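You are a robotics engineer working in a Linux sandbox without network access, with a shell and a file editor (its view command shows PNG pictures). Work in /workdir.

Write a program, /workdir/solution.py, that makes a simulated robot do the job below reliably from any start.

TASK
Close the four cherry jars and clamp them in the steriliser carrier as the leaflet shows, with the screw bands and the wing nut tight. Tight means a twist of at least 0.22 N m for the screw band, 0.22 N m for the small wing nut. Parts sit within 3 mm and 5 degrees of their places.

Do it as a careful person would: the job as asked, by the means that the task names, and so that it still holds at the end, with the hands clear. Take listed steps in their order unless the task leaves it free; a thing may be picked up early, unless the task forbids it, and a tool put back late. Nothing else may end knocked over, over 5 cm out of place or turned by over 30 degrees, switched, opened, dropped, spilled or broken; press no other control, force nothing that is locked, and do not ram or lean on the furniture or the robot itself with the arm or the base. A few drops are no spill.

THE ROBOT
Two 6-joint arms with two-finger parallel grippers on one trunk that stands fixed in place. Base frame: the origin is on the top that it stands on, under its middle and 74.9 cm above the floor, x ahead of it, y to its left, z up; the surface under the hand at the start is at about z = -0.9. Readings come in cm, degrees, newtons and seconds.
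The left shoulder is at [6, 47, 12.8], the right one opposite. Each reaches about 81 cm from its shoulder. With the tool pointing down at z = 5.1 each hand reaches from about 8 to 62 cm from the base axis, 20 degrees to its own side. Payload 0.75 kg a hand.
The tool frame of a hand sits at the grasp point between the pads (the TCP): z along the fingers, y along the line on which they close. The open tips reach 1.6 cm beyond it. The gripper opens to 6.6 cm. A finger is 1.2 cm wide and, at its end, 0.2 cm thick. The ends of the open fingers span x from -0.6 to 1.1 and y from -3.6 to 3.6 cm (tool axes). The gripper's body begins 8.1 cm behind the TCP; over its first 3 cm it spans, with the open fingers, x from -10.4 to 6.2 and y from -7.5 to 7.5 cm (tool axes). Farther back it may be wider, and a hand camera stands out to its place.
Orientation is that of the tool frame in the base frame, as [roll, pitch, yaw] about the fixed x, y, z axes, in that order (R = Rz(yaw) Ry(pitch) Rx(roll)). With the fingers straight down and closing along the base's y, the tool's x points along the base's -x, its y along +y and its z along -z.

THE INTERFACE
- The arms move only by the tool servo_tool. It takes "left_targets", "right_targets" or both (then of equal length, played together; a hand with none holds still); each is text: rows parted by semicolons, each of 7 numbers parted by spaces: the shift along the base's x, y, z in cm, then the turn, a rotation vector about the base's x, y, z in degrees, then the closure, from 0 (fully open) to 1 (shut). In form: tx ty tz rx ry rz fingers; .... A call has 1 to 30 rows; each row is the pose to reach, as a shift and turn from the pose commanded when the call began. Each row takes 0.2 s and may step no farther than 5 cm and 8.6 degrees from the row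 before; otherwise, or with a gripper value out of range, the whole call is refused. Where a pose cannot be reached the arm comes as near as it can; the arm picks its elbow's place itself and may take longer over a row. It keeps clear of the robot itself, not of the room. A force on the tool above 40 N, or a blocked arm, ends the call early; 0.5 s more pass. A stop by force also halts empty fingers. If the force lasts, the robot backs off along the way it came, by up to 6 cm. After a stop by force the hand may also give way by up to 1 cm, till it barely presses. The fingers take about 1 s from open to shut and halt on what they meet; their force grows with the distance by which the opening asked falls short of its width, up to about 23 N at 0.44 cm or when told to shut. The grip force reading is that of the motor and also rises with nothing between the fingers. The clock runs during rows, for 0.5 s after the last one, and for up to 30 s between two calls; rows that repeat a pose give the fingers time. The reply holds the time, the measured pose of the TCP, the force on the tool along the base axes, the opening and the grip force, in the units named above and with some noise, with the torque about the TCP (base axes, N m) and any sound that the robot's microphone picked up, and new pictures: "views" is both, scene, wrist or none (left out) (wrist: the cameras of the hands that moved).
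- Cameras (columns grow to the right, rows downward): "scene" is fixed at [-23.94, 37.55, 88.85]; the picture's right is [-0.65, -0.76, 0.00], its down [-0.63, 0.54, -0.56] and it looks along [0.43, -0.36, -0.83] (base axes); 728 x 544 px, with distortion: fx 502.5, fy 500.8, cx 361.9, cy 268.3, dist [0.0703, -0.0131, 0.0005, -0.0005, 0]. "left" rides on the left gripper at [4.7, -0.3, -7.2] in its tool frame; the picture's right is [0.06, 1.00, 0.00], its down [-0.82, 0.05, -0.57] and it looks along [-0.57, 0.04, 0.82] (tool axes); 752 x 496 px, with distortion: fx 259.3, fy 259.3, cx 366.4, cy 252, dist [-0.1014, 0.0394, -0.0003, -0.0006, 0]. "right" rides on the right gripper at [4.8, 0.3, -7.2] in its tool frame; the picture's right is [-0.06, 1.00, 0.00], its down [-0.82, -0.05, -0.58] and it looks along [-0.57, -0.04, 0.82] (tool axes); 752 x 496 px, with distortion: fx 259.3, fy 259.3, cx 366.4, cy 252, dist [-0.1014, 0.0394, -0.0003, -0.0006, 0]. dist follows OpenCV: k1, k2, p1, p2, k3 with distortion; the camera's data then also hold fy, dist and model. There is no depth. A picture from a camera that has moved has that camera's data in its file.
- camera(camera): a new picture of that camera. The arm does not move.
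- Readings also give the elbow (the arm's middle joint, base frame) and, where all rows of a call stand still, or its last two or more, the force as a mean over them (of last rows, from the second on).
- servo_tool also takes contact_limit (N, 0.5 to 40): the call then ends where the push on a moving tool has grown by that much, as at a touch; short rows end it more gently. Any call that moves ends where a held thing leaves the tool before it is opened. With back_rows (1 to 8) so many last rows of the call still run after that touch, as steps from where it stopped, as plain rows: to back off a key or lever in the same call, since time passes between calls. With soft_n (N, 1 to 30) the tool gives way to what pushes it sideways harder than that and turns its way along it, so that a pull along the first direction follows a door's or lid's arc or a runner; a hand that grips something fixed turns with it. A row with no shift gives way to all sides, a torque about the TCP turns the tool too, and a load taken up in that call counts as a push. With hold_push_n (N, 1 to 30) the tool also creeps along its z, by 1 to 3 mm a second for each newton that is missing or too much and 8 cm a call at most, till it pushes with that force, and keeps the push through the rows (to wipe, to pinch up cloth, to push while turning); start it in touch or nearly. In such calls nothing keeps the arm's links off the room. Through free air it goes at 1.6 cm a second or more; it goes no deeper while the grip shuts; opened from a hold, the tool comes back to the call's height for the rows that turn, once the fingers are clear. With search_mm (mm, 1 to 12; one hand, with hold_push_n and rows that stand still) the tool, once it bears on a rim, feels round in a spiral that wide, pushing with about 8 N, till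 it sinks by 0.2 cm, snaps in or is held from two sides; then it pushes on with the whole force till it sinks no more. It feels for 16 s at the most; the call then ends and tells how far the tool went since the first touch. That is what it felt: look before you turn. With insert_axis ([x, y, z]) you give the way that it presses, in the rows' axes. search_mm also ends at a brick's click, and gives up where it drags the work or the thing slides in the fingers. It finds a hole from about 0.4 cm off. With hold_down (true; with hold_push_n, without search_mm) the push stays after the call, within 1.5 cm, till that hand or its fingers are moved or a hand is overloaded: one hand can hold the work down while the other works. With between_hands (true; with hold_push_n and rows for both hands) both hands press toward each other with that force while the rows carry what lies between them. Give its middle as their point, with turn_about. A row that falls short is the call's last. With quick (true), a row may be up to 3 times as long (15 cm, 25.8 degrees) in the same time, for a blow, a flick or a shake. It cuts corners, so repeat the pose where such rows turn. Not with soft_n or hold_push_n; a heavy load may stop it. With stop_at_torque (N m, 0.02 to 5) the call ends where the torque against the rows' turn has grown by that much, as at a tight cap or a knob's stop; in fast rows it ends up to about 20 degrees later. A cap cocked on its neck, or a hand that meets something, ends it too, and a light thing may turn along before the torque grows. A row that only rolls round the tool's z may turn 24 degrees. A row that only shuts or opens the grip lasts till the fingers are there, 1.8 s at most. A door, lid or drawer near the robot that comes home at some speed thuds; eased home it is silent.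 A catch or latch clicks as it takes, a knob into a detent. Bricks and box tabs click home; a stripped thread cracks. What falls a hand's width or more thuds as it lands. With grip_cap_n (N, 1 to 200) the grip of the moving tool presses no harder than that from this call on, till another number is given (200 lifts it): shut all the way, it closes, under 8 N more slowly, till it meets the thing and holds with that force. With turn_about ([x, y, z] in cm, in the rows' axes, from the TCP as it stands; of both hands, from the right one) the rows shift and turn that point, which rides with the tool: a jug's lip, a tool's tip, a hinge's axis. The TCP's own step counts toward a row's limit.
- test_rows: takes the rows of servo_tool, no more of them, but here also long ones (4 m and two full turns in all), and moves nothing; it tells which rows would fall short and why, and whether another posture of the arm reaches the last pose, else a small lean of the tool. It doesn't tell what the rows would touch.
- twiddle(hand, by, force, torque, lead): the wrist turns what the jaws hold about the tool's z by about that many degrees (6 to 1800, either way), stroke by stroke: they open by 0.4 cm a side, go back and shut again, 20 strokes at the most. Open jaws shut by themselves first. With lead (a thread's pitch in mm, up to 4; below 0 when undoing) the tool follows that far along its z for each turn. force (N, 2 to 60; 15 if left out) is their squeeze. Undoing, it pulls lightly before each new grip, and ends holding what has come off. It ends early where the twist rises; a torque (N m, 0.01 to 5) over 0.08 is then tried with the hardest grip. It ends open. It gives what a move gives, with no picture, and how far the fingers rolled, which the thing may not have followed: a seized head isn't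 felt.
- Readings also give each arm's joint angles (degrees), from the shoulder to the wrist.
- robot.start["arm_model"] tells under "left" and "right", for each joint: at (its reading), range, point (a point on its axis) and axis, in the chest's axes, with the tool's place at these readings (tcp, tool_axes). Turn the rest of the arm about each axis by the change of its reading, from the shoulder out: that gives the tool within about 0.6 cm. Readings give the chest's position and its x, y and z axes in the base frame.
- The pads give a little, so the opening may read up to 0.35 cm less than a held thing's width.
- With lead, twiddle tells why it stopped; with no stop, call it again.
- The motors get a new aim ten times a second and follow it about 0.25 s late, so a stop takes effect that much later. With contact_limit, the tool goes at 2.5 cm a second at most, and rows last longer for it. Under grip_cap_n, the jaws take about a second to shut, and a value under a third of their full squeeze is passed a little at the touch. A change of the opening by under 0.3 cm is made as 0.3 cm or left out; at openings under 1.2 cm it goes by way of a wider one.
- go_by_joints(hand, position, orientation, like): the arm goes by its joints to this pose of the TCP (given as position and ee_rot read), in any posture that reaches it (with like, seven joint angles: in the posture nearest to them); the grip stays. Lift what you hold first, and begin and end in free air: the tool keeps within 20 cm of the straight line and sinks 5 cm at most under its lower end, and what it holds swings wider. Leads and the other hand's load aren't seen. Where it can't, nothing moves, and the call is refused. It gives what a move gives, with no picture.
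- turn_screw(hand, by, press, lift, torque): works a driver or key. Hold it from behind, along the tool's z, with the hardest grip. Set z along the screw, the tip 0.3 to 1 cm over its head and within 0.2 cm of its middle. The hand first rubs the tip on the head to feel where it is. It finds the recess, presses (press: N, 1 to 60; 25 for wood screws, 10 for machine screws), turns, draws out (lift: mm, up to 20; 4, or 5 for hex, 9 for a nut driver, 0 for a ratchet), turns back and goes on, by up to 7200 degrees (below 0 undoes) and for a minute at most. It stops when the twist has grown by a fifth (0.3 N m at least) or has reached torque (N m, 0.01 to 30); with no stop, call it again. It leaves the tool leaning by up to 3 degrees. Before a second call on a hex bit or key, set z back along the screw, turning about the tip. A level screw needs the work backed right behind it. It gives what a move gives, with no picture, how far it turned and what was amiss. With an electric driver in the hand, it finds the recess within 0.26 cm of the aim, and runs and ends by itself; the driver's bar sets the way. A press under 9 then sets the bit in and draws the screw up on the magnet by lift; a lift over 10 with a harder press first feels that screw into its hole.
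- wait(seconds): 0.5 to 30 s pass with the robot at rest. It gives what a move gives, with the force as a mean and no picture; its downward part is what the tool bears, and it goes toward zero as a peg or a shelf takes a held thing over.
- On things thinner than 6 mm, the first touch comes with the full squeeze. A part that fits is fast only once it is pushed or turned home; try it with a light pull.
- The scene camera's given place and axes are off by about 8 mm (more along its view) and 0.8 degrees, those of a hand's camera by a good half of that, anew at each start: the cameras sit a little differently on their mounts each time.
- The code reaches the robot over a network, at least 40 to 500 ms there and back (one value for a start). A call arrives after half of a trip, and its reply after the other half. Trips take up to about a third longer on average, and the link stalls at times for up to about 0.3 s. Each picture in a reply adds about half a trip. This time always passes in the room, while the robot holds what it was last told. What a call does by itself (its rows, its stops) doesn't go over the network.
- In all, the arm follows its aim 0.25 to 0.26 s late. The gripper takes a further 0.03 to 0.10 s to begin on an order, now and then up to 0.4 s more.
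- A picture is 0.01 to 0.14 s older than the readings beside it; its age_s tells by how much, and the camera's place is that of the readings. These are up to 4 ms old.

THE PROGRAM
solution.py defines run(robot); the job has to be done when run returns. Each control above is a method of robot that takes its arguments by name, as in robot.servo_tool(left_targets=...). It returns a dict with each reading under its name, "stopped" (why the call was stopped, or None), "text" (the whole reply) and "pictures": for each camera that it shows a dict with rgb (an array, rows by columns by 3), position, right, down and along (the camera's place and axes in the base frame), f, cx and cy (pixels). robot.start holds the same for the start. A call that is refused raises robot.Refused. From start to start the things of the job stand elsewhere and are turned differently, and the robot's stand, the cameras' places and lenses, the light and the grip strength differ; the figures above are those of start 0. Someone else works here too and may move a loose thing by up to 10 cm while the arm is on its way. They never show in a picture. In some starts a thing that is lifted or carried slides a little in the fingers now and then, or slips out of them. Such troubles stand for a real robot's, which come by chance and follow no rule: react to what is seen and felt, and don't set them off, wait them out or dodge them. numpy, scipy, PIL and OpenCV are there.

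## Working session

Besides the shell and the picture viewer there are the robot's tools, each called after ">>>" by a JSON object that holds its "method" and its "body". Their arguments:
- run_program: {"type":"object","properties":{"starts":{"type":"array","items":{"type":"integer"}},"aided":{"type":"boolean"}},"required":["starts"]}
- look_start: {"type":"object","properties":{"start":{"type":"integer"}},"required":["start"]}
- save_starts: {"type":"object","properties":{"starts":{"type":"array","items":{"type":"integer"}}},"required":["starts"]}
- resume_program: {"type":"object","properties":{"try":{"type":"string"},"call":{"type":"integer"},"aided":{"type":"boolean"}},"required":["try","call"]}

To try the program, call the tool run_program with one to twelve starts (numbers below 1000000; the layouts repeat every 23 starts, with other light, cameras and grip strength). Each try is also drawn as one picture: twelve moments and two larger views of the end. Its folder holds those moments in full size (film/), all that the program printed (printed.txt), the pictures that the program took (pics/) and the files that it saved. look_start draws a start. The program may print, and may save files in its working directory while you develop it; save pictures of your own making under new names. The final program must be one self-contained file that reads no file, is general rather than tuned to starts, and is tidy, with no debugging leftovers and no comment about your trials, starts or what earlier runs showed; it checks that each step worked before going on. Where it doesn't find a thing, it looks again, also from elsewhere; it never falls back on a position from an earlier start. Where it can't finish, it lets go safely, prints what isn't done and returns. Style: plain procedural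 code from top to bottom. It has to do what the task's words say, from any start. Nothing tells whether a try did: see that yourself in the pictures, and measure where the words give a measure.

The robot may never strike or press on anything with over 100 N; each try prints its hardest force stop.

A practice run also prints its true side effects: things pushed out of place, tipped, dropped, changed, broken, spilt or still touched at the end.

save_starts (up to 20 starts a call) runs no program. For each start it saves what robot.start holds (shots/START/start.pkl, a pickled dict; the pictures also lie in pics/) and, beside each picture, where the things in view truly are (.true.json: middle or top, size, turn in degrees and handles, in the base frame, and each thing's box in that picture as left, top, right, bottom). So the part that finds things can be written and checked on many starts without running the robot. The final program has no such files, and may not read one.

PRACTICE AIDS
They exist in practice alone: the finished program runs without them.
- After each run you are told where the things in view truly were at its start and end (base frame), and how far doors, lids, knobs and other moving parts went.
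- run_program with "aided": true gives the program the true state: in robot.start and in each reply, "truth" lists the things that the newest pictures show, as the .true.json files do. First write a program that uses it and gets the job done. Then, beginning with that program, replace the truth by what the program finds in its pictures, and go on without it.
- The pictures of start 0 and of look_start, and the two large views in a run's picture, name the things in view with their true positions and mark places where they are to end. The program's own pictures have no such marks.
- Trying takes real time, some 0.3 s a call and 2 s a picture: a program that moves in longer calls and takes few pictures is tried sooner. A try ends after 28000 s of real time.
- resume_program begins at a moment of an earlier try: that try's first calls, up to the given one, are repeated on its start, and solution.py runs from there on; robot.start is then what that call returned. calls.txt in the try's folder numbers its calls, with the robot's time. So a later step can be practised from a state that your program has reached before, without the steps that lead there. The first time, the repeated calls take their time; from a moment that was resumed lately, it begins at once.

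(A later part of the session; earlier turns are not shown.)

>>> {"method": "run_program", "body": {"starts": [36,39,48,41], "aided": true}}

```text
start 36: the program ran to its end; ended at 2163 s after 1325 calls; force stops 0; side effects: none; picture: runs/043_start36/film.png
truly, at the start (base frame, cm): small cherry jar middle [49.5, 0.4, 2.8], turned 106.0 degrees; glass stopper middle [43.7, -18.8, 0.1], turned -171.0 degrees; small cherry jar middle [28.7, 48.1, 2.8], turned 86.0 degrees; glass stopper middle [34.4, -13.1, 0.1], turned -64.0 degrees; small cherry jar middle [25.9, 16.7, 2.8], turned 3.0 degrees; glass stopper middle [51.8, -29.9, 0.1], turned 140.0 degrees; small cherry jar middle [4.9, 27.8, 2.8], turned 178.0 degrees; glass stopper middle [32.6, -24.0, 0.1], turned -80.0 degrees; hold-down cross middle [40.7, 25.8, 0.3], turned -94.0 degrees; screw band middle [23.1, -31.6, 0.0], turned -113.0 degrees; screw band middle [41.1, -35.3, 0.0], turned 83.0 degrees; screw band middle [7.5, -17.3, 0.0], turned -166.0 degrees; screw band middle [24.4, -17.1, 0.0], turned 108.0 degrees; small wing nut middle [18.1, 19.4, 0.1], turned -109.0 degrees; steriliser carrier middle [29.0, 2.0, 5.4], turned -84.0 degrees; leaflet middle [68.1, 15.7, 12.4], turned -82.0 degrees
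truly, at the end (base frame, cm): small cherry jar middle [33.7, -1.8, 3.6], turned 146.0 degrees; glass stopper middle [25.2, -2.7, 7.5], turned -155.0 degrees; small cherry jar middle [24.3, 5.8, 3.6], turned -20.0 degrees; glass stopper middle [32.7, 6.7, 7.5], turned -69.0 degrees; small cherry jar middle [25.2, -2.7, 3.6], turned -39.0 degrees; glass stopper middle [24.3, 5.8, 7.5], turned -177.0 degrees; small cherry jar middle [32.7, 6.8, 3.6], turned -125.0 degrees; glass stopper middle [33.7, -1.8, 7.5], turned -6.0 degrees; hold-down cross middle [29.0, 2.1, 9.6], turned -129.0 degrees; screw band middle [25.2, -2.7, 7.0], turned 66.0 degrees; screw band middle [33.7, -1.8, 7.0], turned -150.0 degrees; screw band middle [24.3, 5.8, 7.0], turned -23.0 degrees; screw band middle [32.7, 6.8, 7.0], turned -128.0 degrees; small wing nut middle [29.0, 2.1, 11.6], turned 7.0 degrees
A jar is missing or would not go in; looking over the table again.
A stopper is missing or would not go in; looking over the table again.
A stopper is missing or would not go in; looking over the table again.
A stopper is missing or would not go in; looking over the table again.
A band is tight at 0.36 N m.
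A band is missing or would not go in; looking over the table again.
A band is tight at 0.34 N m.
A band is tight at 0.37 N m.
A band is missing or would not go in; looking over the table again.
A band is tight at 0.35 N m.
A cross is missing or would not go in; looking over the table again.
A nut is missing or would not go in; looking over the table again.
A nut is missing or would not go in; looking over the table again.
A nut is tight at 0.45 N m.
Done: the jars are closed and clamped.

start 39: the program ran to its end; ended at 2401 s after 1501 calls; force stops 0; side effects: none; picture: runs/043_start39/film.png
truly, at the start (base frame, cm): small cherry jar middle [23.6, 15.2, 3.1], turned -86.0 degrees; glass stopper middle [21.5, -39.9, 0.5], turned -1.0 degrees; small cherry jar middle [6.7, 8.9, 3.1], turned 39.0 degrees; glass stopper middle [32.1, -20.2, 0.5], turned 130.0 degrees; small cherry jar middle [53.1, 21.0, 3.1], turned -16.0 degrees; glass stopper middle [23.6, -21.4, 0.5], turned 168.0 degrees; small cherry jar middle [22.7, 24.7, 3.1], turned -150.0 degrees; glass stopper middle [31.3, -31.0, 0.5], turned 38.0 degrees; hold-down cross middle [36.4, 19.7, 0.6], turned 85.0 degrees; screw band middle [12.0, -28.3, 0.3], turned -153.0 degrees; screw band middle [11.4, -12.5, 0.3], turned -81.0 degrees; screw band middle [45.6, -10.1, 0.3], turned -114.0 degrees; screw band middle [51.1, -22.8, 0.3], turned -104.0 degrees; small wing nut middle [14.0, 20.3, 0.4], turned 72.0 degrees; steriliser carrier middle [28.4, -3.2, 5.8], turned -94.0 degrees; leaflet middle [72.2, 4.6, 12.8], turned -89.0 degrees
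truly, at the end (base frame, cm): small cherry jar middle [24.4, 1.3, 3.9], turned -119.0 degrees; glass stopper middle [23.9, -7.3, 7.9], turned 12.0 degrees; small cherry jar middle [32.2, -7.7, 3.9], turned -17.0 degrees; glass stopper middle [32.2, -7.7, 7.9], turned 149.0 degrees; small cherry jar middle [32.8, 0.6, 3.9], turned -17.0 degrees; glass stopper middle [24.4, 1.4, 7.9], turned 162.0 degrees; small cherry jar middle [23.9, -7.2, 3.9], turned -72.0 degrees; glass stopper middle [31.2, -31.0, 0.5], turned 38.0 degrees; hold-down cross middle [28.4, -3.2, 9.9], turned 42.0 degrees; screw band middle [32.2, -7.7, 7.4], turned -67.0 degrees; screw band middle [32.8, 0.6, 7.4], turned 56.0 degrees; screw band middle [23.9, -7.2, 7.4], turned 62.0 degrees; screw band middle [24.4, 1.3, 7.4], turned 97.0 degrees; small wing nut middle [28.4, -3.2, 11.9], turned -152.0 degrees
A jar is missing or would not go in; looking over the table again.
A stopper is missing or would not go in; looking over the table again.
A stopper is missing or would not go in; looking over the table again.
A band is tight at 0.38 N m.
A band is missing or would not go in; looking over the table again.
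A band is missing or would not go in; looking over the table again.
A band is tight at 0.35 N m.
A band is tight at 0.34 N m.
A band is missing or would not go in; looking over the table again.
A band is missing or would not go in; looking over the table again.
A band is missing or would not go in; looking over the table again.
A band is missing or would not go in; looking over the table again.
A band is missing or would not go in; looking over the table again.
A band is missing or would not go in; looking over the table again.
A band is tight at 0.34 N m.
A cross is missing or would not go in; looking over the table again.
A nut is missing or would not go in; looking over the table again.
A nut is missing or would not go in; looking over the table again.
A nut is tight at 0.41 N m.
Done: the jars are closed and clamped.

start 48: the program ran to its end; ended at 2214 s after 1465 calls; force stops 0; side effects: none; picture: runs/043_start48/film.png
truly, at the start (base frame, cm): small cherry jar middle [10.0, 2.8, 2.7], turned 47.0 degrees; glass stopper middle [35.1, -32.0, 0.1], turned 61.0 degrees; small cherry jar middle [31.4, 42.1, 2.7], turned -173.0 degrees; glass stopper middle [3.2, -17.0, 0.1], turned -136.0 degrees; small cherry jar middle [48.8, 5.1, 2.7], turned 122.0 degrees; glass stopper middle [59.3, 7.7, 0.1], turned -61.0 degrees; small cherry jar middle [20.8, 21.0, 2.7], turned -24.0 degrees; glass stopper middle [53.4, -26.0, 0.1], turned 175.0 degrees; hold-down cross middle [53.8, 26.4, 0.2], turned 95.0 degrees; screw band middle [26.9, -21.7, -0.1], turned 75.0 degrees; screw band middle [16.0, -27.3, -0.1], turned -124.0 degrees; screw band middle [39.2, -10.6, -0.1], turned -157.0 degrees; screw band middle [43.5, -25.4, -0.1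], turned 164.0 degrees; small wing nut middle [38.7, 23.3, 0.0], turned 136.0 degrees; steriliser carrier middle [31.0, 5.1, 5.4], turned -87.0 degrees; leaflet middle [75.1, 17.7, 12.4], turned -85.0 degrees
truly, at the end (base frame, cm): small cherry jar middle [35.0, 9.6, 3.5], turned 79.0 degrees; glass stopper middle [26.4, 9.1, 7.5], turned 112.0 degrees; small cherry jar middle [35.2, 1.3, 3.5], turned 155.0 degrees; glass stopper middle [26.9, 0.6, 7.5], turned 109.0 degrees; small cherry jar middle [26.4, 9.1, 3.5], turned 82.0 degrees; glass stopper middle [35.0, 9.6, 7.5], turned -152.0 degrees; small cherry jar middle [26.9, 0.7, 3.5], turned -127.0 degrees; glass stopper middle [35.3, 1.3, 7.5], turned -172.0 degrees; hold-down cross middle [30.9, 5.2, 9.5], turned 49.0 degrees; screw band middle [35.0, 9.6, 7.0], turned 166.0 degrees; screw band middle [26.9, 0.7, 7.0], turned -22.0 degrees; screw band middle [35.2, 1.3, 7.0], turned 31.0 degrees; screw band middle [26.4, 9.1, 7.0], turned 26.0 degrees; small wing nut middle [30.9, 5.2, 11.5], turned 173.0 degrees
A jar is missing or would not go in; looking over the table again.
A stopper is missing or would not go in; looking over the table again.
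A stopper is missing or would not go in; looking over the table again.
A band is tight at 0.36 N m.
A band is missing or would not go in; looking over the table again.
A band is tight at 0.35 N m.
A band is tight at 0.35 N m.
A band is missing or would not go in; looking over the table again.
A band is missing or would not go in; looking over the table again.
A band is missing or would not go in; looking over the table again.
A band is tight at 0.34 N m.
A cross is missing or would not go in; looking over the table again.
A nut is missing or would not go in; looking over the table again.
A nut is missing or would not go in; looking over the table again.
A nut is tight at 0.41 N m.
Done: the jars are closed and clamped.

start 41: the program ran to its end; ended at 2230 s after 1470 calls; force stops 0; side effects: none; picture: runs/043_start41/film.png
truly, at the start (base frame, cm): small cherry jar middle [32.3, 21.2, 3.2], turned -171.0 degrees; glass stopper middle [10.9, -2.4, 0.5], turned -101.0 degrees; small cherry jar middle [9.4, 12.7, 3.2], turned 117.0 degrees; glass stopper middle [36.4, -17.3, 0.5], turned 119.0 degrees; small cherry jar middle [36.8, 50.5, 3.2], turned 142.0 degrees; glass stopper middle [54.4, 15.6, 0.5], turned -144.0 degrees; small cherry jar middle [18.2, 34.7, 3.2], turned 23.0 degrees; glass stopper middle [54.7, -20.9, 0.5], turned -176.0 degrees; hold-down cross middle [49.5, 37.1, 0.7], turned -91.0 degrees; screw band middle [26.8, -23.2, 0.4], turned 90.0 degrees; screw band middle [28.7, -37.5, 0.4], turned -74.0 degrees; screw band middle [13.8, -17.2, 0.4], turned -7.0 degrees; screw band middle [47.0, -13.0, 0.4], turned -2.0 degrees; small wing nut middle [23.5, 49.8, 0.5], turned 71.0 degrees; steriliser carrier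 middle [31.6, 4.5, 5.9], turned -91.0 degrees; leaflet middle [73.5, 6.6, 12.9], turned -91.0 degrees
truly, at the end (base frame, cm): small cherry jar middle [35.9, 8.7, 4.0], turned 158.0 degrees; glass stopper middle [35.9, 8.6, 7.9], turned -138.0 degrees; small cherry jar middle [27.3, 0.3, 4.0], turned 43.0 degrees; glass stopper middle [35.6, 0.3, 7.9], turned 119.0 degrees; small cherry jar middle [35.6, 0.3, 4.0], turned -9.0 degrees; glass stopper middle [27.4, 8.8, 7.9], turned 154.0 degrees; small cherry jar middle [27.5, 8.9, 4.0], turned -30.0 degrees; glass stopper middle [27.4, 0.3, 7.9], turned 155.0 degrees; hold-down cross middle [31.7, 4.5, 10.0], turned -136.0 degrees; screw band middle [35.6, 0.3, 7.4], turned -64.0 degrees; screw band middle [27.3, 0.3, 7.4], turned 88.0 degrees; screw band middle [35.9, 8.7, 7.4], turned -30.0 degrees; screw band middle [27.5, 8.9, 7.4], turned -167.0 degrees; small wing nut middle [31.7, 4.5, 12.0], turned 80.0 degrees
A jar is missing or would not go in; looking over the table again.
A stopper is missing or would not go in; looking over the table again.
A stopper is missing or would not go in; looking over the table again.
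A band is tight at 0.34 N m.
A band is missing or would not go in; looking over the table again.
A band is tight at 0.33 N m.
A band is tight at 0.35 N m.
A band is missing or would not go in; looking over the table again.
A band is missing or would not go in; looking over the table again.
A band is tight at 0.35 N m.
A cross is missing or would not go in; looking over the table again.
A nut is missing or would not go in; looking over the table again.
A nut is missing or would not go in; looking over the table again.
A nut is tight at 0.40 N m.
Done: the jars are closed and clamped.
```

```bash
cd /workdir; grep -n 'STAGE\|PARTS\|ROUTE\|search_seats>inspect \|INSPECT stopper' runs/043_start39/trace.txt | cut -c1-230 | head -90
```

```text
52:50 t96 PARTS cpu 9.5 [('leaflet', 63.4, 4.4), ('stopper', 32.4, -20.2), ('stopper', 23.8, -21.4), ('stopper', 31.4, -31.0), ('stopper', 21.6, -39.8), ('cross', 37.2, 19.6), ('jar', 23.4, 24.8), ('jar', 24.4, 15.2), ('jar', 52.4
53:50 t96 ROUTE jar [24.4 15.2] merit 2.99 cpu 4.9 left to [24.97  1.29] lean 0 [0.2  0.5  0.42 0.1  0.13 0.25]
57:52 t123 !! STAGE neck0
96:76 t156 ROUTE jar [52.4 21. ] merit 2.89 cpu 3.7 left to [33.36  0.62] lean 0 [0.22 0.5  0.47 0.08 0.11 0.24]
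119:93 t182 !! STAGE forgetjar
164:130 t240 PARTS cpu 7.0 [('leaflet', 63.4, 4.0), ('stopper', 23.8, -21.4), ('stopper', 32.4, -20.4), ('stopper', 31.4, -31.0), ('stopper', 21.6, -39.8), ('cross', 37.2, 19.6), ('jar', 23.4, 24.8), ('jar', 7.4, 8.6), ('band', 46
168:132 t251  fit search_seats>inspect jar [24.24 -7.23  0.09] yaw 70 d [-0.06 -0.15 -0.12 -0.56  0.33 -0.01] share 0.31 TRUE [24.5, 1.1] 0.3 yaw -90.0 tilt 0
172:134 t254  fit search_seats>inspect jar [24.41 -7.51  0.08] yaw 71 d [ 0.08 -0.43 -0.1  -0.4  -0.8   0.04] share 0.42 TRUE [24.5, 1.1] 0.3 yaw -90.0 tilt 0
176:136 t256  fit search_seats>inspect jar [24.33 -7.54  0.12] yaw 71 d [ 0.01 -0.44 -0.07 -0.56  0.28  0.01] share 0.42 TRUE [24.5, 1.1] 0.3 yaw -90.0 tilt 0
181:138 t259  fit search_seats>inspect jar [32.83 -8.1  -0.11] yaw 86 d [ 0.17 -0.39 -0.35  0.13 -1.17  0.03] share 0.40 TRUE [32.9, 0.7] 0.3 yaw 9.0 tilt 0
185:140 t261  fit search_seats>inspect jar [32.79 -8.15 -0.07] yaw 86 d [ 0.11 -0.4  -0.31 -0.1  -0.13 -0.  ] share 0.43 TRUE [32.9, 0.7] 0.3 yaw 9.0 tilt 0
189:142 t263  fit search_seats>inspect jar [32.79 -7.96 -0.34] yaw 86 d [ 0.1  -0.26 -0.58  3.17  0.65 -0.22] share 0.56 TRUE [32.9, 0.7] 0.3 yaw 9.0 tilt 0
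195:145 t271  fit search_seats>inspect jar [33.24  0.68  0.21] yaw -4 d [-0.11  0.04 -0.01  0.06  1.72  0.06] share 0.79 TRUE [32.9, 0.7] 0.3 yaw 9.0 tilt 0
197:145 t271 ROUTE jar [23.4 24.8] merit 2.41 cpu 2.1 left to [24.32 -7.08] lean 8 [0.24 0.57 0.4  0.1  0.16 0.21]
201:147 t276 !! STAGE neck2
240:171 t312 ROUTE jar [7.4 8.6] merit 1.99 cpu 0.7 right to [32.71 -7.72] lean 16 [0.2  0.5  0.42 0.1  0.13 0.25]
287:202 t359 ROUTE stopper [ 21.6 -39.8] merit 2.98 cpu 1.3 right to [24.26 -7.01] lean 0 [0.2  0.51 0.43 0.13 0.11 0.3 ]
322:223 t392 INSPECT stopper (array([-4.06,  4.26,  7.32]), array([ 0.14,  0.06, -0.08, -0.08, -0.73,  0.01]))
323:223 t392 ROUTE stopper [ 23.8 -21.4] merit 2.95 cpu 0.8 right to [24.97  1.28] lean 0 [0.2  0.51 0.43 0.13 0.11 0.3 ]
339:234 t406 !! STAGE forgetstopper
380:267 t455 PARTS cpu 6.6 [('leaflet', 63.4, 4.2), ('stopper', 32.4, -20.4), ('stopper', 31.4, -31.2), ('cross', 37.0, 19.6), ('band', 11.6, -12.4), ('band', 46.0, -10.4), ('band', 51.4, -23.0), ('band', 12.0, -28.0), ('nut', 14.
384:269 t466  fit search_seats>inspect stopper [25.04  1.28  7.04] yaw -64 d [ 0.06 -0.02  0.26 -0.3   0.1  -0.  ] share 0.92 TRUE [24.5, 1.2] 7.1 yaw -168.0 tilt 0
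385:269 t466 INSPECT stopper (array([4.18, 4.14, 7.66]), array([-0.02, -0.06,  0.26,  0.08,  0.31, -0.  ]))
390:272 t474  fit search_seats>inspect stopper [32.5  -7.9   6.75] yaw 85 d [-0.15 -0.19 -0.11 -0.06 -0.14  0.02] share 0.51 TRUE [23.9, -7.0] 6.9 yaw 37.0 tilt 0
394:274 t476  fit search_seats>inspect stopper [32.65 -8.29  6.18] yaw 85 d [-0.   -0.58 -0.68 -0.44  0.4  -0.02] share 0.54 TRUE [23.9, -7.0] 6.9 yaw 37.0 tilt 0
398:276 t479  fit search_seats>inspect stopper [32.62 -8.25  6.28] yaw 85 d [-0.02 -0.53 -0.55  0.38 -0.21  0.  ] share 0.62 TRUE [23.9, -7.0] 6.9 yaw 37.0 tilt 0
399:276 t479 INSPECT stopper None
404:279 t486  fit search_seats>inspect stopper [33.46  0.78  6.29] yaw -94 d [ 0.13  0.16 -0.49 -0.57  0.29 -0.01] share 0.62 TRUE [24.5, 1.2] 7.1 yaw -168.0 tilt 0
408:281 t488  fit search_seats>inspect stopper [33.44  0.75  6.46] yaw -94 d [ 0.12  0.16 -0.35 -0.56  0.23 -0.02] share 0.60 TRUE [24.5, 1.2] 7.1 yaw -168.0 tilt 0
412:283 t491  fit search_seats>inspect stopper [33.45  0.77  6.47] yaw -94 d [ 0.13  0.16 -0.32 -0.08  0.16  0.  ] share 0.65 TRUE [24.5, 1.2] 7.1 yaw -168.0 tilt 0
413:283 t491 INSPECT stopper (array([ 4.37, -4.31,  7.08]), array([ 0.17, -0.11, -0.32,  0.15,  0.09,  0.  ]))
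414:283 t491 ROUTE stopper [ 32.4 -20.4] merit 2.94 cpu 0.2 right to [32.7  -7.76] lean 0 [0.2  0.51 0.44 0.14 0.15 0.31]
430:294 t508 !! STAGE dropstopper
458:321 t548 PARTS cpu 6.7 [('leaflet', 63.4, 4.4), ('stopper', 31.4, -31.2), ('cross', 37.2, 19.6), ('band', 46.0, -10.4), ('band', 51.4, -23.2), ('band', 12.2, -28.2), ('band', 11.8, -12.4), ('nut', 14.8, 20.4)]
462:323 t559  fit search_seats>inspect stopper [32.58 -7.54  6.93] yaw 85 d [-0.08  0.15  0.06  1.16 -1.12  0.09] share 0.88 TRUE [32.2, -7.5] 6.9 yaw 170.0 tilt 3
463:323 t559 INSPECT stopper (array([-4.06, -4.11,  7.46]), array([ 0.14,  0.09,  0.06, -1.02, -1.25,  0.08]))
464:323 t559 ROUTE band [ 46.  -10.4] merit 2.98 cpu 1.4 right to [24.29 -7.04] lean 0 [0.2  0.51 0.44 0.14 0.15 0.31]
631:449 t721 ROUTE band [ 51.4 -23.2] merit 2.96 cpu 0.8 right to [24.94  1.31] lean 0 [0.23 0.6  0.46 0.1  0.15 0.45]
650:461 t738 !! STAGE forgetband
694:497 t792 PARTS cpu 6.7 [('leaflet', 63.4, 4.0), ('cross', 37.0, 19.6), ('band', 11.8, -12.4), ('band', 12.2, -28.2), ('band', 31.8, -31.4), ('nut', 14.8, 20.6)]
695:497 t792 ROUTE band [ 31.8 -31.4] merit 2.96 cpu 0.8 right to [24.92  1.28] lean 0 [0.23 0.72 0.46 0.13 0.14 0.44]
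729:527 t844 PARTS cpu 6.9 [('leaflet', 63.4, 4.0), ('cross', 37.0, 19.6), ('band', 11.8, -12.4), ('band', 12.2, -28.0), ('band', 31.6, -30.8), ('nut', 14.8, 20.4)]
733:529 t856  fit search_seats>inspect band [25.08  1.26  7.04] yaw -64 d [ 0.08 -0.03 -0.06  0.58  0.32  0.01] share 0.89 TRUE [24.5, 1.2] 7.2 yaw -49.0 tilt 0
853:622 t981  fit search_seats>inspect band [32.84 -7.86  6.97] yaw -5 d [ 0.19 -0.15 -0.08 -0.16 -0.62 -0.03] share 0.28 TRUE [23.9, -7.2] 6.6 yaw 62.0 tilt 0
857:624 t983  fit search_seats>inspect band [32.75 -7.92  7.08] yaw -5 d [ 0.09 -0.2   0.05  0.04 -0.25  0.01] share 0.34 TRUE [23.9, -7.2] 6.6 yaw 62.0 tilt 0
861:626 t986  fit search_seats>inspect band [32.62 -8.    7.06] yaw -4 d [-0.04 -0.28  0.05  0.   -0.05 -0.01] share 0.36 TRUE [23.9, -7.2] 6.6 yaw 62.0 tilt 0
866:628 t990  fit search_seats>inspect band [33.12  0.23  6.86] yaw 56 d [-0.11 -0.49 -0.15 -0.3  -0.06  0.  ] share 0.37 TRUE [24.4, 1.3] 6.6 yaw 97.0 tilt 0
870:630 t992  fit search_seats>inspect band [33.15  0.33  6.71] yaw 56 d [-0.07 -0.44 -0.26  0.16  0.05  0.  ] share 0.43 TRUE [24.4, 1.3] 6.6 yaw 97.0 tilt 0
874:632 t994  fit search_seats>inspect band [33.13  0.31  6.78] yaw 56 d [-0.09 -0.43 -0.15  0.21  0.03  0.01] share 0.54 TRUE [24.4, 1.3] 6.6 yaw 97.0 tilt 0
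876:632 t994 ROUTE band [ 11.8 -12.4] merit 2.90 cpu 0.9 right to [33.23  0.71] lean 0 [0.23 0.84 0.46 0.13 0.14 0.44]
1048:763 t1164 ROUTE band [ 12.2 -28. ] merit 2.85 cpu 0.3 right to [32.63 -7.68] lean 0 [0.27 0.76 0.49 0.16 0.05 0.38]
1066:774 t1179 !! STAGE dropband
1094:801 t1220 PARTS cpu 7.1 [('leaflet', 63.4, 4.2), ('cross', 37.2, 19.6), ('band', 31.4, -30.6), ('nut', 14.8, 20.4)]
1095:801 t1220 ROUTE band [ 31.4 -30.6] merit 2.54 cpu 0.2 right to [32.63 -7.68] lean 8 [0.27 0.76 0.49 0.16 0.05 0.43]
1133:834 t1274 PARTS cpu 7.0 [('leaflet', 63.4, 4.0), ('cross', 37.2, 19.6), ('band', 31.6, -31.6), ('nut', 14.8, 20.6)]
1137:836 t1287  fit search_seats>inspect band [33.15 -7.88  6.76] yaw 116 d [ 0.52 -0.11 -0.27 -0.36 -0.02  0.02] share 0.44 TRUE [32.7, 0.6] 6.6 yaw 56.0 tilt 0
1141:838 t1289  fit search_seats>inspect band [33.12 -7.82  6.77] yaw 116 d [ 0.49 -0.08 -0.27 -0.28  0.44  0.01] share 0.50 TRUE [32.7, 0.6] 6.6 yaw 56.0 tilt 0
1145:840 t1292  fit search_seats>inspect band [33.12 -7.84  6.86] yaw 116 d [ 0.5  -0.1  -0.18 -0.23  0.47  0.01] share 0.50 TRUE [32.7, 0.6] 6.6 yaw 56.0 tilt 0
1147:840 t1292 ROUTE band [ 31.6 -31.6] merit 2.54 cpu 0.2 right to [32.63 -7.73] lean 8 [0.27 0.76 0.49 0.16 0.08 0.43]
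1191:879 t1349 PARTS cpu 6.7 [('leaflet', 63.4, 4.0), ('cross', 37.0, 19.6), ('band', 31.8, -31.4), ('nut', 14.8, 20.4)]
1195:881 t1360  fit search_seats>inspect band [32.7  -7.38  7.38] yaw 116 d [ 0.09  0.36  0.31  0.67  0.46 -0.01] share 0.47 TRUE [32.7, 0.6] 6.6 yaw 56.0 tilt 0
1199:883 t1363  fit search_seats>inspect band [33.13 -7.84  6.8 ] yaw 116 d [ 0.49 -0.11 -0.23 -0.11  0.14 -0.01] share 0.50 TRUE [32.7, 0.6] 6.6 yaw 56.0 tilt 0
1203:885 t1365  fit search_seats>inspect band [33.15 -7.89  6.88] yaw 116 d [ 0.5  -0.14 -0.16 -0.14  0.3  -0.  ] share 0.45 TRUE [32.7, 0.6] 6.6 yaw 56.0 tilt 0
1205:885 t1365 ROUTE band [ 31.8 -31.4] merit 2.36 cpu 0.2 right to [32.66 -7.75] lean 0 [0.27 0.7  0.42 0.16 0.05 0.45]
1239:915 t1410 PARTS cpu 6.5 [('leaflet', 63.4, 4.2), ('cross', 37.2, 19.6), ('band', 31.6, -30.8), ('nut', 14.8, 20.4)]
1243:917 t1421  fit search_seats>inspect band [32.72 -7.29  7.15] yaw 116 d [ 0.09  0.46  0.1   1.18  0.48 -0.03] share 0.35 TRUE [32.7, 0.6] 6.6 yaw 56.0 tilt 0
1247:919 t1424  fit search_seats>inspect band [32.38 -8.22  7.01] yaw 116 d [-0.25 -0.48 -0.04  0.21 -0.3   0.01] share 0.44 TRUE [23.9, -7.2] 6.6 yaw 62.0 tilt 0
1251:921 t1426  fit search_seats>inspect band [33.11 -7.88  6.84] yaw 116 d [ 0.5  -0.14 -0.21 -0.34  0.25  0.01] share 0.56 TRUE [32.7, 0.6] 6.6 yaw 56.0 tilt 0
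1253:921 t1426 ROUTE band [ 31.6 -30.8] merit 2.23 cpu 0.4 right to [32.62 -7.74] lean 16 [0.27 0.7  0.42 0.16 0.05 0.45]
1287:951 t1472 PARTS cpu 7.0 [('leaflet', 63.4, 4.0), ('cross', 37.2, 19.6), ('band', 37.8, -12.4), ('nut', 14.8, 20.6)]
1291:953 t1484  fit search_seats>inspect band [33.11 -7.83  6.81] yaw 116 d [ 0.48 -0.08 -0.26 -0.19  0.36 -0.04] share 0.49 TRUE [32.7, 0.6] 6.6 yaw 56.0 tilt 0
1295:955 t1486  fit search_seats>inspect band [33.11 -7.85  6.81] yaw 116 d [ 0.48 -0.12 -0.22 -0.13  0.47 -0.01] share 0.45 TRUE [32.7, 0.6] 6.6 yaw 56.0 tilt 0
1299:957 t1489  fit search_seats>inspect band [33.09 -7.88  6.82] yaw 116 d [ 0.49 -0.14 -0.21 -0.02  0.59  0.02] share 0.55 TRUE [32.7, 0.6] 6.6 yaw 56.0 tilt 0
1301:957 t1489 ROUTE band [ 37.8 -12.4] merit 2.39 cpu 0.2 right to [32.62 -7.74] lean 8 [0.27 0.7  0.42 0.16 0.05 0.45]
1376:1020 t1590 PARTS cpu 6.6 [('leaflet', 63.4, 4.2), ('cross', 37.0, 19.6), ('band', 32.0, 30.2), ('nut', 14.8, 20.4)]
1380:1022 t1601  fit search_seats>inspect band [33.09 -7.87  6.76] yaw 116 d [ 0.48 -0.1  -0.27 -0.18  0.44  0.02] share 0.43 TRUE [32.7, 0.6] 6.6 yaw 56.0 tilt 0
1384:1024 t1603  fit search_seats>inspect band [33.11 -7.87  6.74] yaw 116 d [ 0.47 -0.11 -0.3  -0.19  0.47  0.03] share 0.58 TRUE [32.7, 0.6] 6.6 yaw 56.0 tilt 0
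1388:1026 t1606  fit search_seats>inspect band [33.09 -7.85  6.89] yaw 116 d [ 0.48 -0.11 -0.17 -0.16  0.6  -0.02] share 0.52 TRUE [32.7, 0.6] 6.6 yaw 56.0 tilt 0
1390:1026 t1606 ROUTE band [32.  30.2] merit 2.07 cpu 0.4 left to [32.62 -7.74] lean 16 [0.24 0.62 0.38 0.04 0.1  0.15]
1547:1142 t1769 ROUTE cross [37.  19.6] merit 2.41 cpu 0.1 left to [28.75 -3.36] lean 8 [0.24 0.61 0.38 0.04 0.05 0.15]
1562:1152 t1787 !! STAGE forgetcross
1610:1192 t1852 PARTS cpu 7.0 [('leaflet', 63.4, 4.2), ('nut', 14.8, 20.4)]
1614:1194 t1863  fit search_seats>inspect cross [28.79 -3.3   8.75] yaw 41 d [ 0.07 -0.    0.1  -0.39  0.26  0.31] share 0.85 TRUE [28.4, -3.3] 8.8 yaw 42.0 tilt 0
1616:1194 t1863 ROUTE nut [14.8 20.4] merit 2.01 cpu 0.3 left to [28.75 -3.26] lean 0 [0.24 0.62 0.26 0.04 0.05 0.15]
1635:1208 t1884 !! STAGE forgetnut
1694:1256 t1965 PARTS cpu 6.8 [('leaflet', 63.4, 4.0), ('nut', 5.4, 37.0)]
1695:1256 t1965 ROUTE nut [ 5.4 37. ] merit -inf cpu 0.3
1720:1280 t2034 PARTS cpu 7.0 [('leaflet', 63.4, 4.2), ('nut', 16.6, -48.6)]
1724:1282 t2045  fit search_seats>inspect nut [28.69 -3.21 11.53] yaw -109 d [-0.04  0.13 -0.1  -0.56 -0.65 75.64] share 0.93 TRUE [28.3, -3.2] 11.8 yaw -108.0 tilt 0
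```

```bash
cd /workdir; for k in jar stopper band cross nut; do echo == $k; grep -h "fit search_seats>inspect $k" runs/04[0-3]_*/trace.txt | python3 -c "
import sys,re
for l in sys.stdin:
    m=re.search(r'\[([^\]]*)\] yaw.*share ([\d.]+) TRUE \[([^\]]*)\] ([-\d.]+) yaw \S+ tilt (\d+)',l)
    if not m: print('?',re.search(r'share ([\d.]+)',l).group(1),end=' '); continue
    p=[float(x) for x in m.group(1).split()]; t=[float(x) for x in m.group(3).split(',')]
    d=((p[0]-t[0])**2+(p[1]-t[1])**2)**.5
    print(('F' if d<1.5 and int(m.group(5))<10 else 'c' if d<1.5 else 'e')+m.group(2),end=' ')
print()"; done
```

```text
== jar
e0.41 e0.44 e0.42 e0.31 e0.31 e0.40 F0.78 e0.28 e0.39 e0.51 e0.32 e0.39 e0.49 F0.78 F0.73 e0.37 e0.45 e0.48 e0.33 e0.46 e0.41 e0.32 e0.44 e0.51 F0.69 F0.86 F0.82 F0.76 e0.46 e0.45 e0.64 e0.36 e0.56 e0.65 e0.29 e0.43 e0.52 e0.35 e0.49 e0.54 F0.80 F0.81 F0.81 e0.35 e0.36 e0.44 F0.77 e0.36 e0.43 e0.45 e0.31 e0.42 e0.42 e0.40 e0.43 e0.56 F0.79 F0.79 e0.39 e0.45 e0.54 e0.43 e0.49 e0.53 e0.33 e0.42 e0.48 e0.36 e0.44 e0.62 F0.84 
== stopper
e0.35 e0.53 e0.57 e0.43 e0.28 e0.54 F0.88 F0.77 F0.80 F0.79 F0.94 F0.87 e0.53 e0.61 e0.57 e0.55 e0.56 e0.59 c0.56 c0.60 c0.69 F0.91 F0.97 F0.93 e0.46 e0.41 e0.47 e0.50 e0.60 e0.56 c0.65 F0.88 e0.42 e0.58 e0.52 e0.43 e0.50 e0.50 F0.91 F0.92 F0.90 F0.93 e0.44 e0.39 e0.54 e0.43 e0.50 e0.54 F0.83 F0.89 F0.92 e0.51 e0.54 e0.62 e0.62 e0.60 e0.65 F0.88 F0.94 e0.44 e0.42 e0.55 e0.57 e0.50 e0.50 c0.50 c0.64 e0.53 e0.57 e0.56 e0.41 e0.57 e0.46 F0.96 F0.93 
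== band
e0.37 e0.22 e0.36 e0.35 e0.41 e0.32 F0.93 F0.91 F0.89 F0.88 F0.93 F0.99 e0.35 e0.40 e0.36 e0.37 e0.32 e0.42 e0.38 e0.36 e0.48 F0.93 F0.93 e0.36 e0.49 e0.57 c0.48 c0.47 c0.47 c0.45 c0.44 c0.41 c0.51 c0.51 c0.50 c0.47 c0.47 c0.50 c0.44 c0.52 c0.49 c0.43 c0.50 c0.54 c0.40 c0.45 c0.54 e0.42 e0.49 e0.58 e0.41 e0.42 e0.42 F0.91 F0.88 F0.91 F0.91 e0.39 e0.35 e0.38 e0.35 e0.32 e0.34 F0.94 F0.87 F0.89 e0.28 e0.34 e0.36 e0.37 e0.43 e0.54 e0.44 e0.50 e0.50 e0.47 e0.50 e0.45 e0.35 e0.44 e0.56 e0.49 e0.45 e0.55 e0.43 e0.58 e0.52 e0.46 e0.42 e0.44 F0.93 e0.42 e0.41 e0.48 e0.33 e0.37 e0.43 e0.53 e0.59 e0.47 e0.42 e0.41 e0.41 F0.87 e0.41 e0.51 e0.38 e0.38 e0.54 e0.39 e0.39 e0.47 e0.42 
== cross
F0.65 F0.71 F0.87 F0.86 F0.69 F0.85 F0.86 F0.86 
== nut
F0.92 F0.92 F0.89 F0.92 F0.94 F0.93 F0.93 F0.90 F0.93 F0.94 F0.89 
```

```bash
cd /workdir; sed -n 1,200p dev/harness.py | cut -c1-260 | head -75; cat dev/t14.py; ls dev | head -100 | tr '\n' ' '; grep -h "fit search_seats>inspect stopper" runs/04[0-3]_*/trace.txt | grep -v 'tilt [0-9]$' | cut -c1-200
```

```text
# ================= development harness =================
import pickle, sys, time, traceback, copy
np.set_printoptions(precision=2, suppress=True, linewidth=220, legacy='1.25')
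DEV = dict(n=0, fits=[], truth={}, out=None, cell=None, clock=0, views={})
def say(*a): print(DEV['n'], 't%.0f' % DEV['clock'], *a, file=DEV['out'], flush=True)
def stack(): return '>'.join([f.name for f in traceback.extract_stack() if f.name in OWN and f.name not in ('run','fit_all','play','move','move_freely','fit','install','head_for','relax')][-3:])
def strip(arm): return {k: v for k, v in arm.items() if k not in ('robot', 'reply')}
class Tap:
    def __init__(s, r): s.r = r; s.start = r.start; s.Refused = r.Refused
    def test_rows(s, **k): DEV['n'] += 1; return s.r.test_rows(**k)
    def servo_tool(s, **k):
        r = s.r.servo_tool(**k); DEV['n'] += 1; DEV['clock'] = r['clock']; h = 'left' if 'left_targets' in k else 'right'; c = DEV['cell']
        arm = [a for a in c['arms'] if a['hand'] == h][0]; q = inverse(h, read_tool(r, h)); T = true_tool(arm, q)
        C = DEV.setdefault('C', {}).setdefault(h, read_tool(s.start, h)); row = np.array(k[h + '_targets'].split(';')[-1].split(), float); C = DEV['C'][h] = moved(C, row[:3], row[3:6])
        DEV.setdefault('log', []).append((DEV['n'], h, stack(), q, inverse(h, C), np.r_[r[h + '_wrist_force'], r[h + '_wrist_torque']], row))
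        ex = {a: b for a, b in r.items() if not any(x in a for x in ('position','ee_rot','wrist_','grip_width','finger_force','joint','elbow','chest','clock','text','pictures','truth','stopped','mean force','arm_model','so far'))}
        say('  .', h[0], stack(), k[h + '_targets'].count(';') + 1, T[:3, 3] - Z * c['table'], 'tl', np.degrees(T[:2, 2]).round(1), 'q5 %.1f' % q[5], 'F', r[h + '_wrist_force'], 'Tz', r[h + '_wrist_torque'][2], 'w', r[h + '_grip_width'], r[h + '_finger_force']
        if r['stopped'] and 'torque' not in r['stopped'] or ex: say('!!', stack(), r['stopped'], ex)
        if r['pictures']: DEV['truth'] = r.get('truth', []); DEV['rgb'] = r['pictures'][h]['rgb']
        return r
OWN = {k for k, v in list(globals().items()) if getattr(v, '__code__', None) and v.__globals__ is globals()} - {'say', 'stack'}
def tap(name, after):
    f = globals()[name]
    def g(*a, **k):
        t = time.process_time(); r = f(*a, **k); DEV['dt'] = time.process_time() - t; after(r, *a, **k); return r
    globals()[name] = g
def after_view(v, arm, reply):
    v['n'] = DEV['n']; v['truth'] = DEV['truth']
    DEV['views'][v['n']] = dict({k: x for k, x in v.items() if k not in ('image', 'arm')}, hand=arm['hand'], png=cv2.imencode('.png', DEV['rgb'])[1])
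def after_fit(r, view, parts, spread, others=(), **k):
    if 'sight_carrier' in stack() or 'best_fit' in stack(): return
    kind = parts[0]['kind']; t = [t for t in view['truth'] if kind in t['name']]; s = ''
    if t:
        t = min(t, key=lambda t: norm(t['centre'] - r[0][:3, 3])); s = 'TRUE %s %s yaw %s tilt %s' % (t['centre'][:2], t['foot_top_z'][0], t['yaw'], t['tilt'])
    say(' fit', stack(), kind, r[0][:3, 3], 'yaw %.0f' % bearing(r[0][:, 0]), 'd', difference(r[0], parts[0]['pose']), 'share %.2f' % r[1], s)
    DEV['fits'].append(dict(n=view['n'], parts=copy.deepcopy(parts), spread=spread, others=copy.deepcopy(list(others)), k=k, pose=r[0], share=r[1], where=stack()))
def snapshot(cell):
    DEV.setdefault('cells', {})[DEV['n']] = copy.deepcopy(dict(cell, arms=[strip(a) for a in cell['arms']]))
def after_route(r, cell, kind, seats):
    snapshot(cell); rt = r[2]
    say('ROUTE', kind, r[0]['pose'][:2, 3], 'merit %.2f' % rt['merit'], 'cpu %.1f' % DEV['dt'], *([rt['arm']['hand'], 'to', rt['to'][:2, 3], 'lean %.0f' % np.degrees(np.arccos(-rt['grip'][2, 2].clip(-1, 1)))] + [rt['arm']['slack']] if 'arm' in rt else []))
tap('play', lambda *a, **k: snapshot(DEV['cell'])); tap('move_freely', lambda *a, **k: snapshot(DEV['cell']))
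tap('best_fit', lambda r, view, kind, guesses, spread, others=(), favour=0, **k: after_fit(r, view, [dict(kind=kind, pose=guesses[0])], spread, others, **k)); tap('sits_on', lambda r, kind, seen, seat: r or say('!! askew', stack(), difference(seen, seat))); ta
tap('make_view', after_view); tap('fit', after_fit); tap('choose_route', after_route)
tap('list_parts', lambda r, cell, views: say('PARTS cpu %.1f' % DEV['dt'], [(p['kind'], *p['pose'][:2, 3].round(1).tolist()) for p in cell['loose']]))
tap('calibrate', lambda r, arms, *a: say('CAL cpu %.1f' % DEV['dt'], None if r is None else r[:3, 3], *[a['errors'].round(1) for a in arms]))
for nm in ('pick', 'insert', 'lower', 'tighten', 'dab', 'run_down'): tap(nm, lambda r, *a, nm=nm, **k: say(nm.upper(), "%.2f" % r if isinstance(r, float) else r))
tap('inspect', lambda r, cell, arm, kind, seat, *a, **k: say('INSPECT', kind, None if r is None else (r[:3, 3], difference(r, seat))))
tap('settle', lambda r, *a, **k: r or say('!! settle failed', stack()))
real_run, real_bearings, real_fit_all = run, get_bearings, fit_all
def get_bearings(cell):
    DEV['cell'] = cell
    if not RESUME: return real_bearings(cell)
    cs = pickle.load(open('/workdir/runs/%s/dev.pkl' % RESUME[0], 'rb'))['cells']; old = cs[max(n for n in cs if n <= RESUME[1])]; DEV['n'] = RESUME[1]
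    for a, b in zip(cell['arms'], old.pop('arms')): a.update({k: v for k, v in b.items() if RESUME[1] in cs or k not in ('aim', 'joints', 'closure', 'command')})
    cell.update(old)
def run(robot):
    DEV['out'] = open('trace.txt', 'w'); t = Tap(robot)
    if RESUME: t.start = dict(robot.start, pictures=pickle.load(open('/workdir/shots/0/start.pkl', 'rb'))['pictures'])
    try: real_run(t)
    except BaseException: say(traceback.format_exc()); print(traceback.format_exc()[-600:])
    finally:
        snapshot(DEV['cell']); pickle.dump({k: DEV[k] for k in ('fits', 'views', 'cells', 'log')}, open('dev.pkl', 'wb'))
from off import *
D=loaddev(sys.argv[1]); ims=[]
for n in map(int,sys.argv[3:]):
    im=D['V'][n]['image'][...,::-1].astype(np.uint8).copy(); cv2.putText(im,str(n),(5,25),0,.8,(0,255,255),2)
    for f in D['fits']:
        if f['n']==n:
            M=f['pose']@inv(f['parts'][0]['pose'])
            for u in visible_edges(D['V'][n],[dict(p,pose=M@p['pose']) for p in f['parts']],f['others'])[1]: cv2.circle(im,tuple((u*16).astype(int)),12,(0,255,0) if len(f['parts'])>1 else (255,0,255),-1,cv2.LINE_AA,4)
    ims.append(im[:,126:626])
mont(ims,min(len(ims),int(sys.argv[2])),1)
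a.txt arms_true.pkl b.txt ba.py ba2.py ba_004_start0.pkl ba_012_start0.pkl ba_012_start1.pkl ba_012_start2.pkl ba_012_start3.pkl ba_012_start4.pkl ba_012_start6.pkl ba_012_start7.pkl ba_012_start8.pkl build.sh common.py det0.pkl det1.pkl e1.py e2.py e3.py e4.py e5.py e6.py e7.py e8.py ed.py fin.py final_034.py harness.py inhand.pkl jarobs.pkl js.py km.py km2.py lib0.py lib1.py lib2.py lib3.py mont.py off.py sm.py smoke.py t1.py t10.py t11.py t12.py t13.py t14.py t15.py t16.py t17.py t18.py t19.py t2.py t20.py t21.py t22.py t23.py t24.py t25.py t26.py t3.py t30.py t31.py t32.py t33.py t34.py t35.py t36.py t37.py t38.py t39.py t4.py t40.py t41.py t42.py t43.py t44.py t45.py t46.py t47.py t48.py t5.py t50.py t51.py t52.py t53.py t6.py t7.py t8.py t9.py tr.sh tt.py vis0.py x1.py x2.py x3.py x4.py x5.py 409 t682  fit search_seats>inspect stopper [33.65  0.48  6.84] yaw 56 d [ 0.38 -0.17  0.12 -0.25 -0.51  0.01] share 0.56 TRUE [33.2, 0.5] 6.5 yaw 27.0 tilt 13
411 t685  fit search_seats>inspect stopper [33.65  0.51  6.83] yaw 56 d [ 0.37 -0.17  0.15 -0.08 -0.23 -0.  ] share 0.60 TRUE [33.2, 0.5] 6.5 yaw 27.0 tilt 13
413 t688  fit search_seats>inspect stopper [33.65  0.51  6.83] yaw 56 d [ 0.38 -0.18  0.17 -0.01 -0.32 -0.01] share 0.69 TRUE [33.2, 0.5] 6.5 yaw 27.0 tilt 13
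398 t650  fit search_seats>inspect stopper [36.09  8.79  7.01] yaw -91 d [ 0.13  0.15  0.18  0.92 -0.49  0.09] share 0.65 TRUE [36.0, 8.8] 6.9 yaw -58.0 tilt 10
330 t564  fit search_seats>inspect stopper [35.66  8.65  6.97] yaw -92 d [-0.24  0.04  0.07 -0.22  0.49  0.01] share 0.50 TRUE [35.5, 8.7] 6.4 yaw -61.0 tilt 17
332 t567  fit search_seats>inspect stopper [35.66  8.66  6.88] yaw -92 d [-0.25 -0.    0.01 -0.05  0.31  0.02] share 0.64 TRUE [35.5, 8.7] 6.4 yaw -61.0 tilt 17
```

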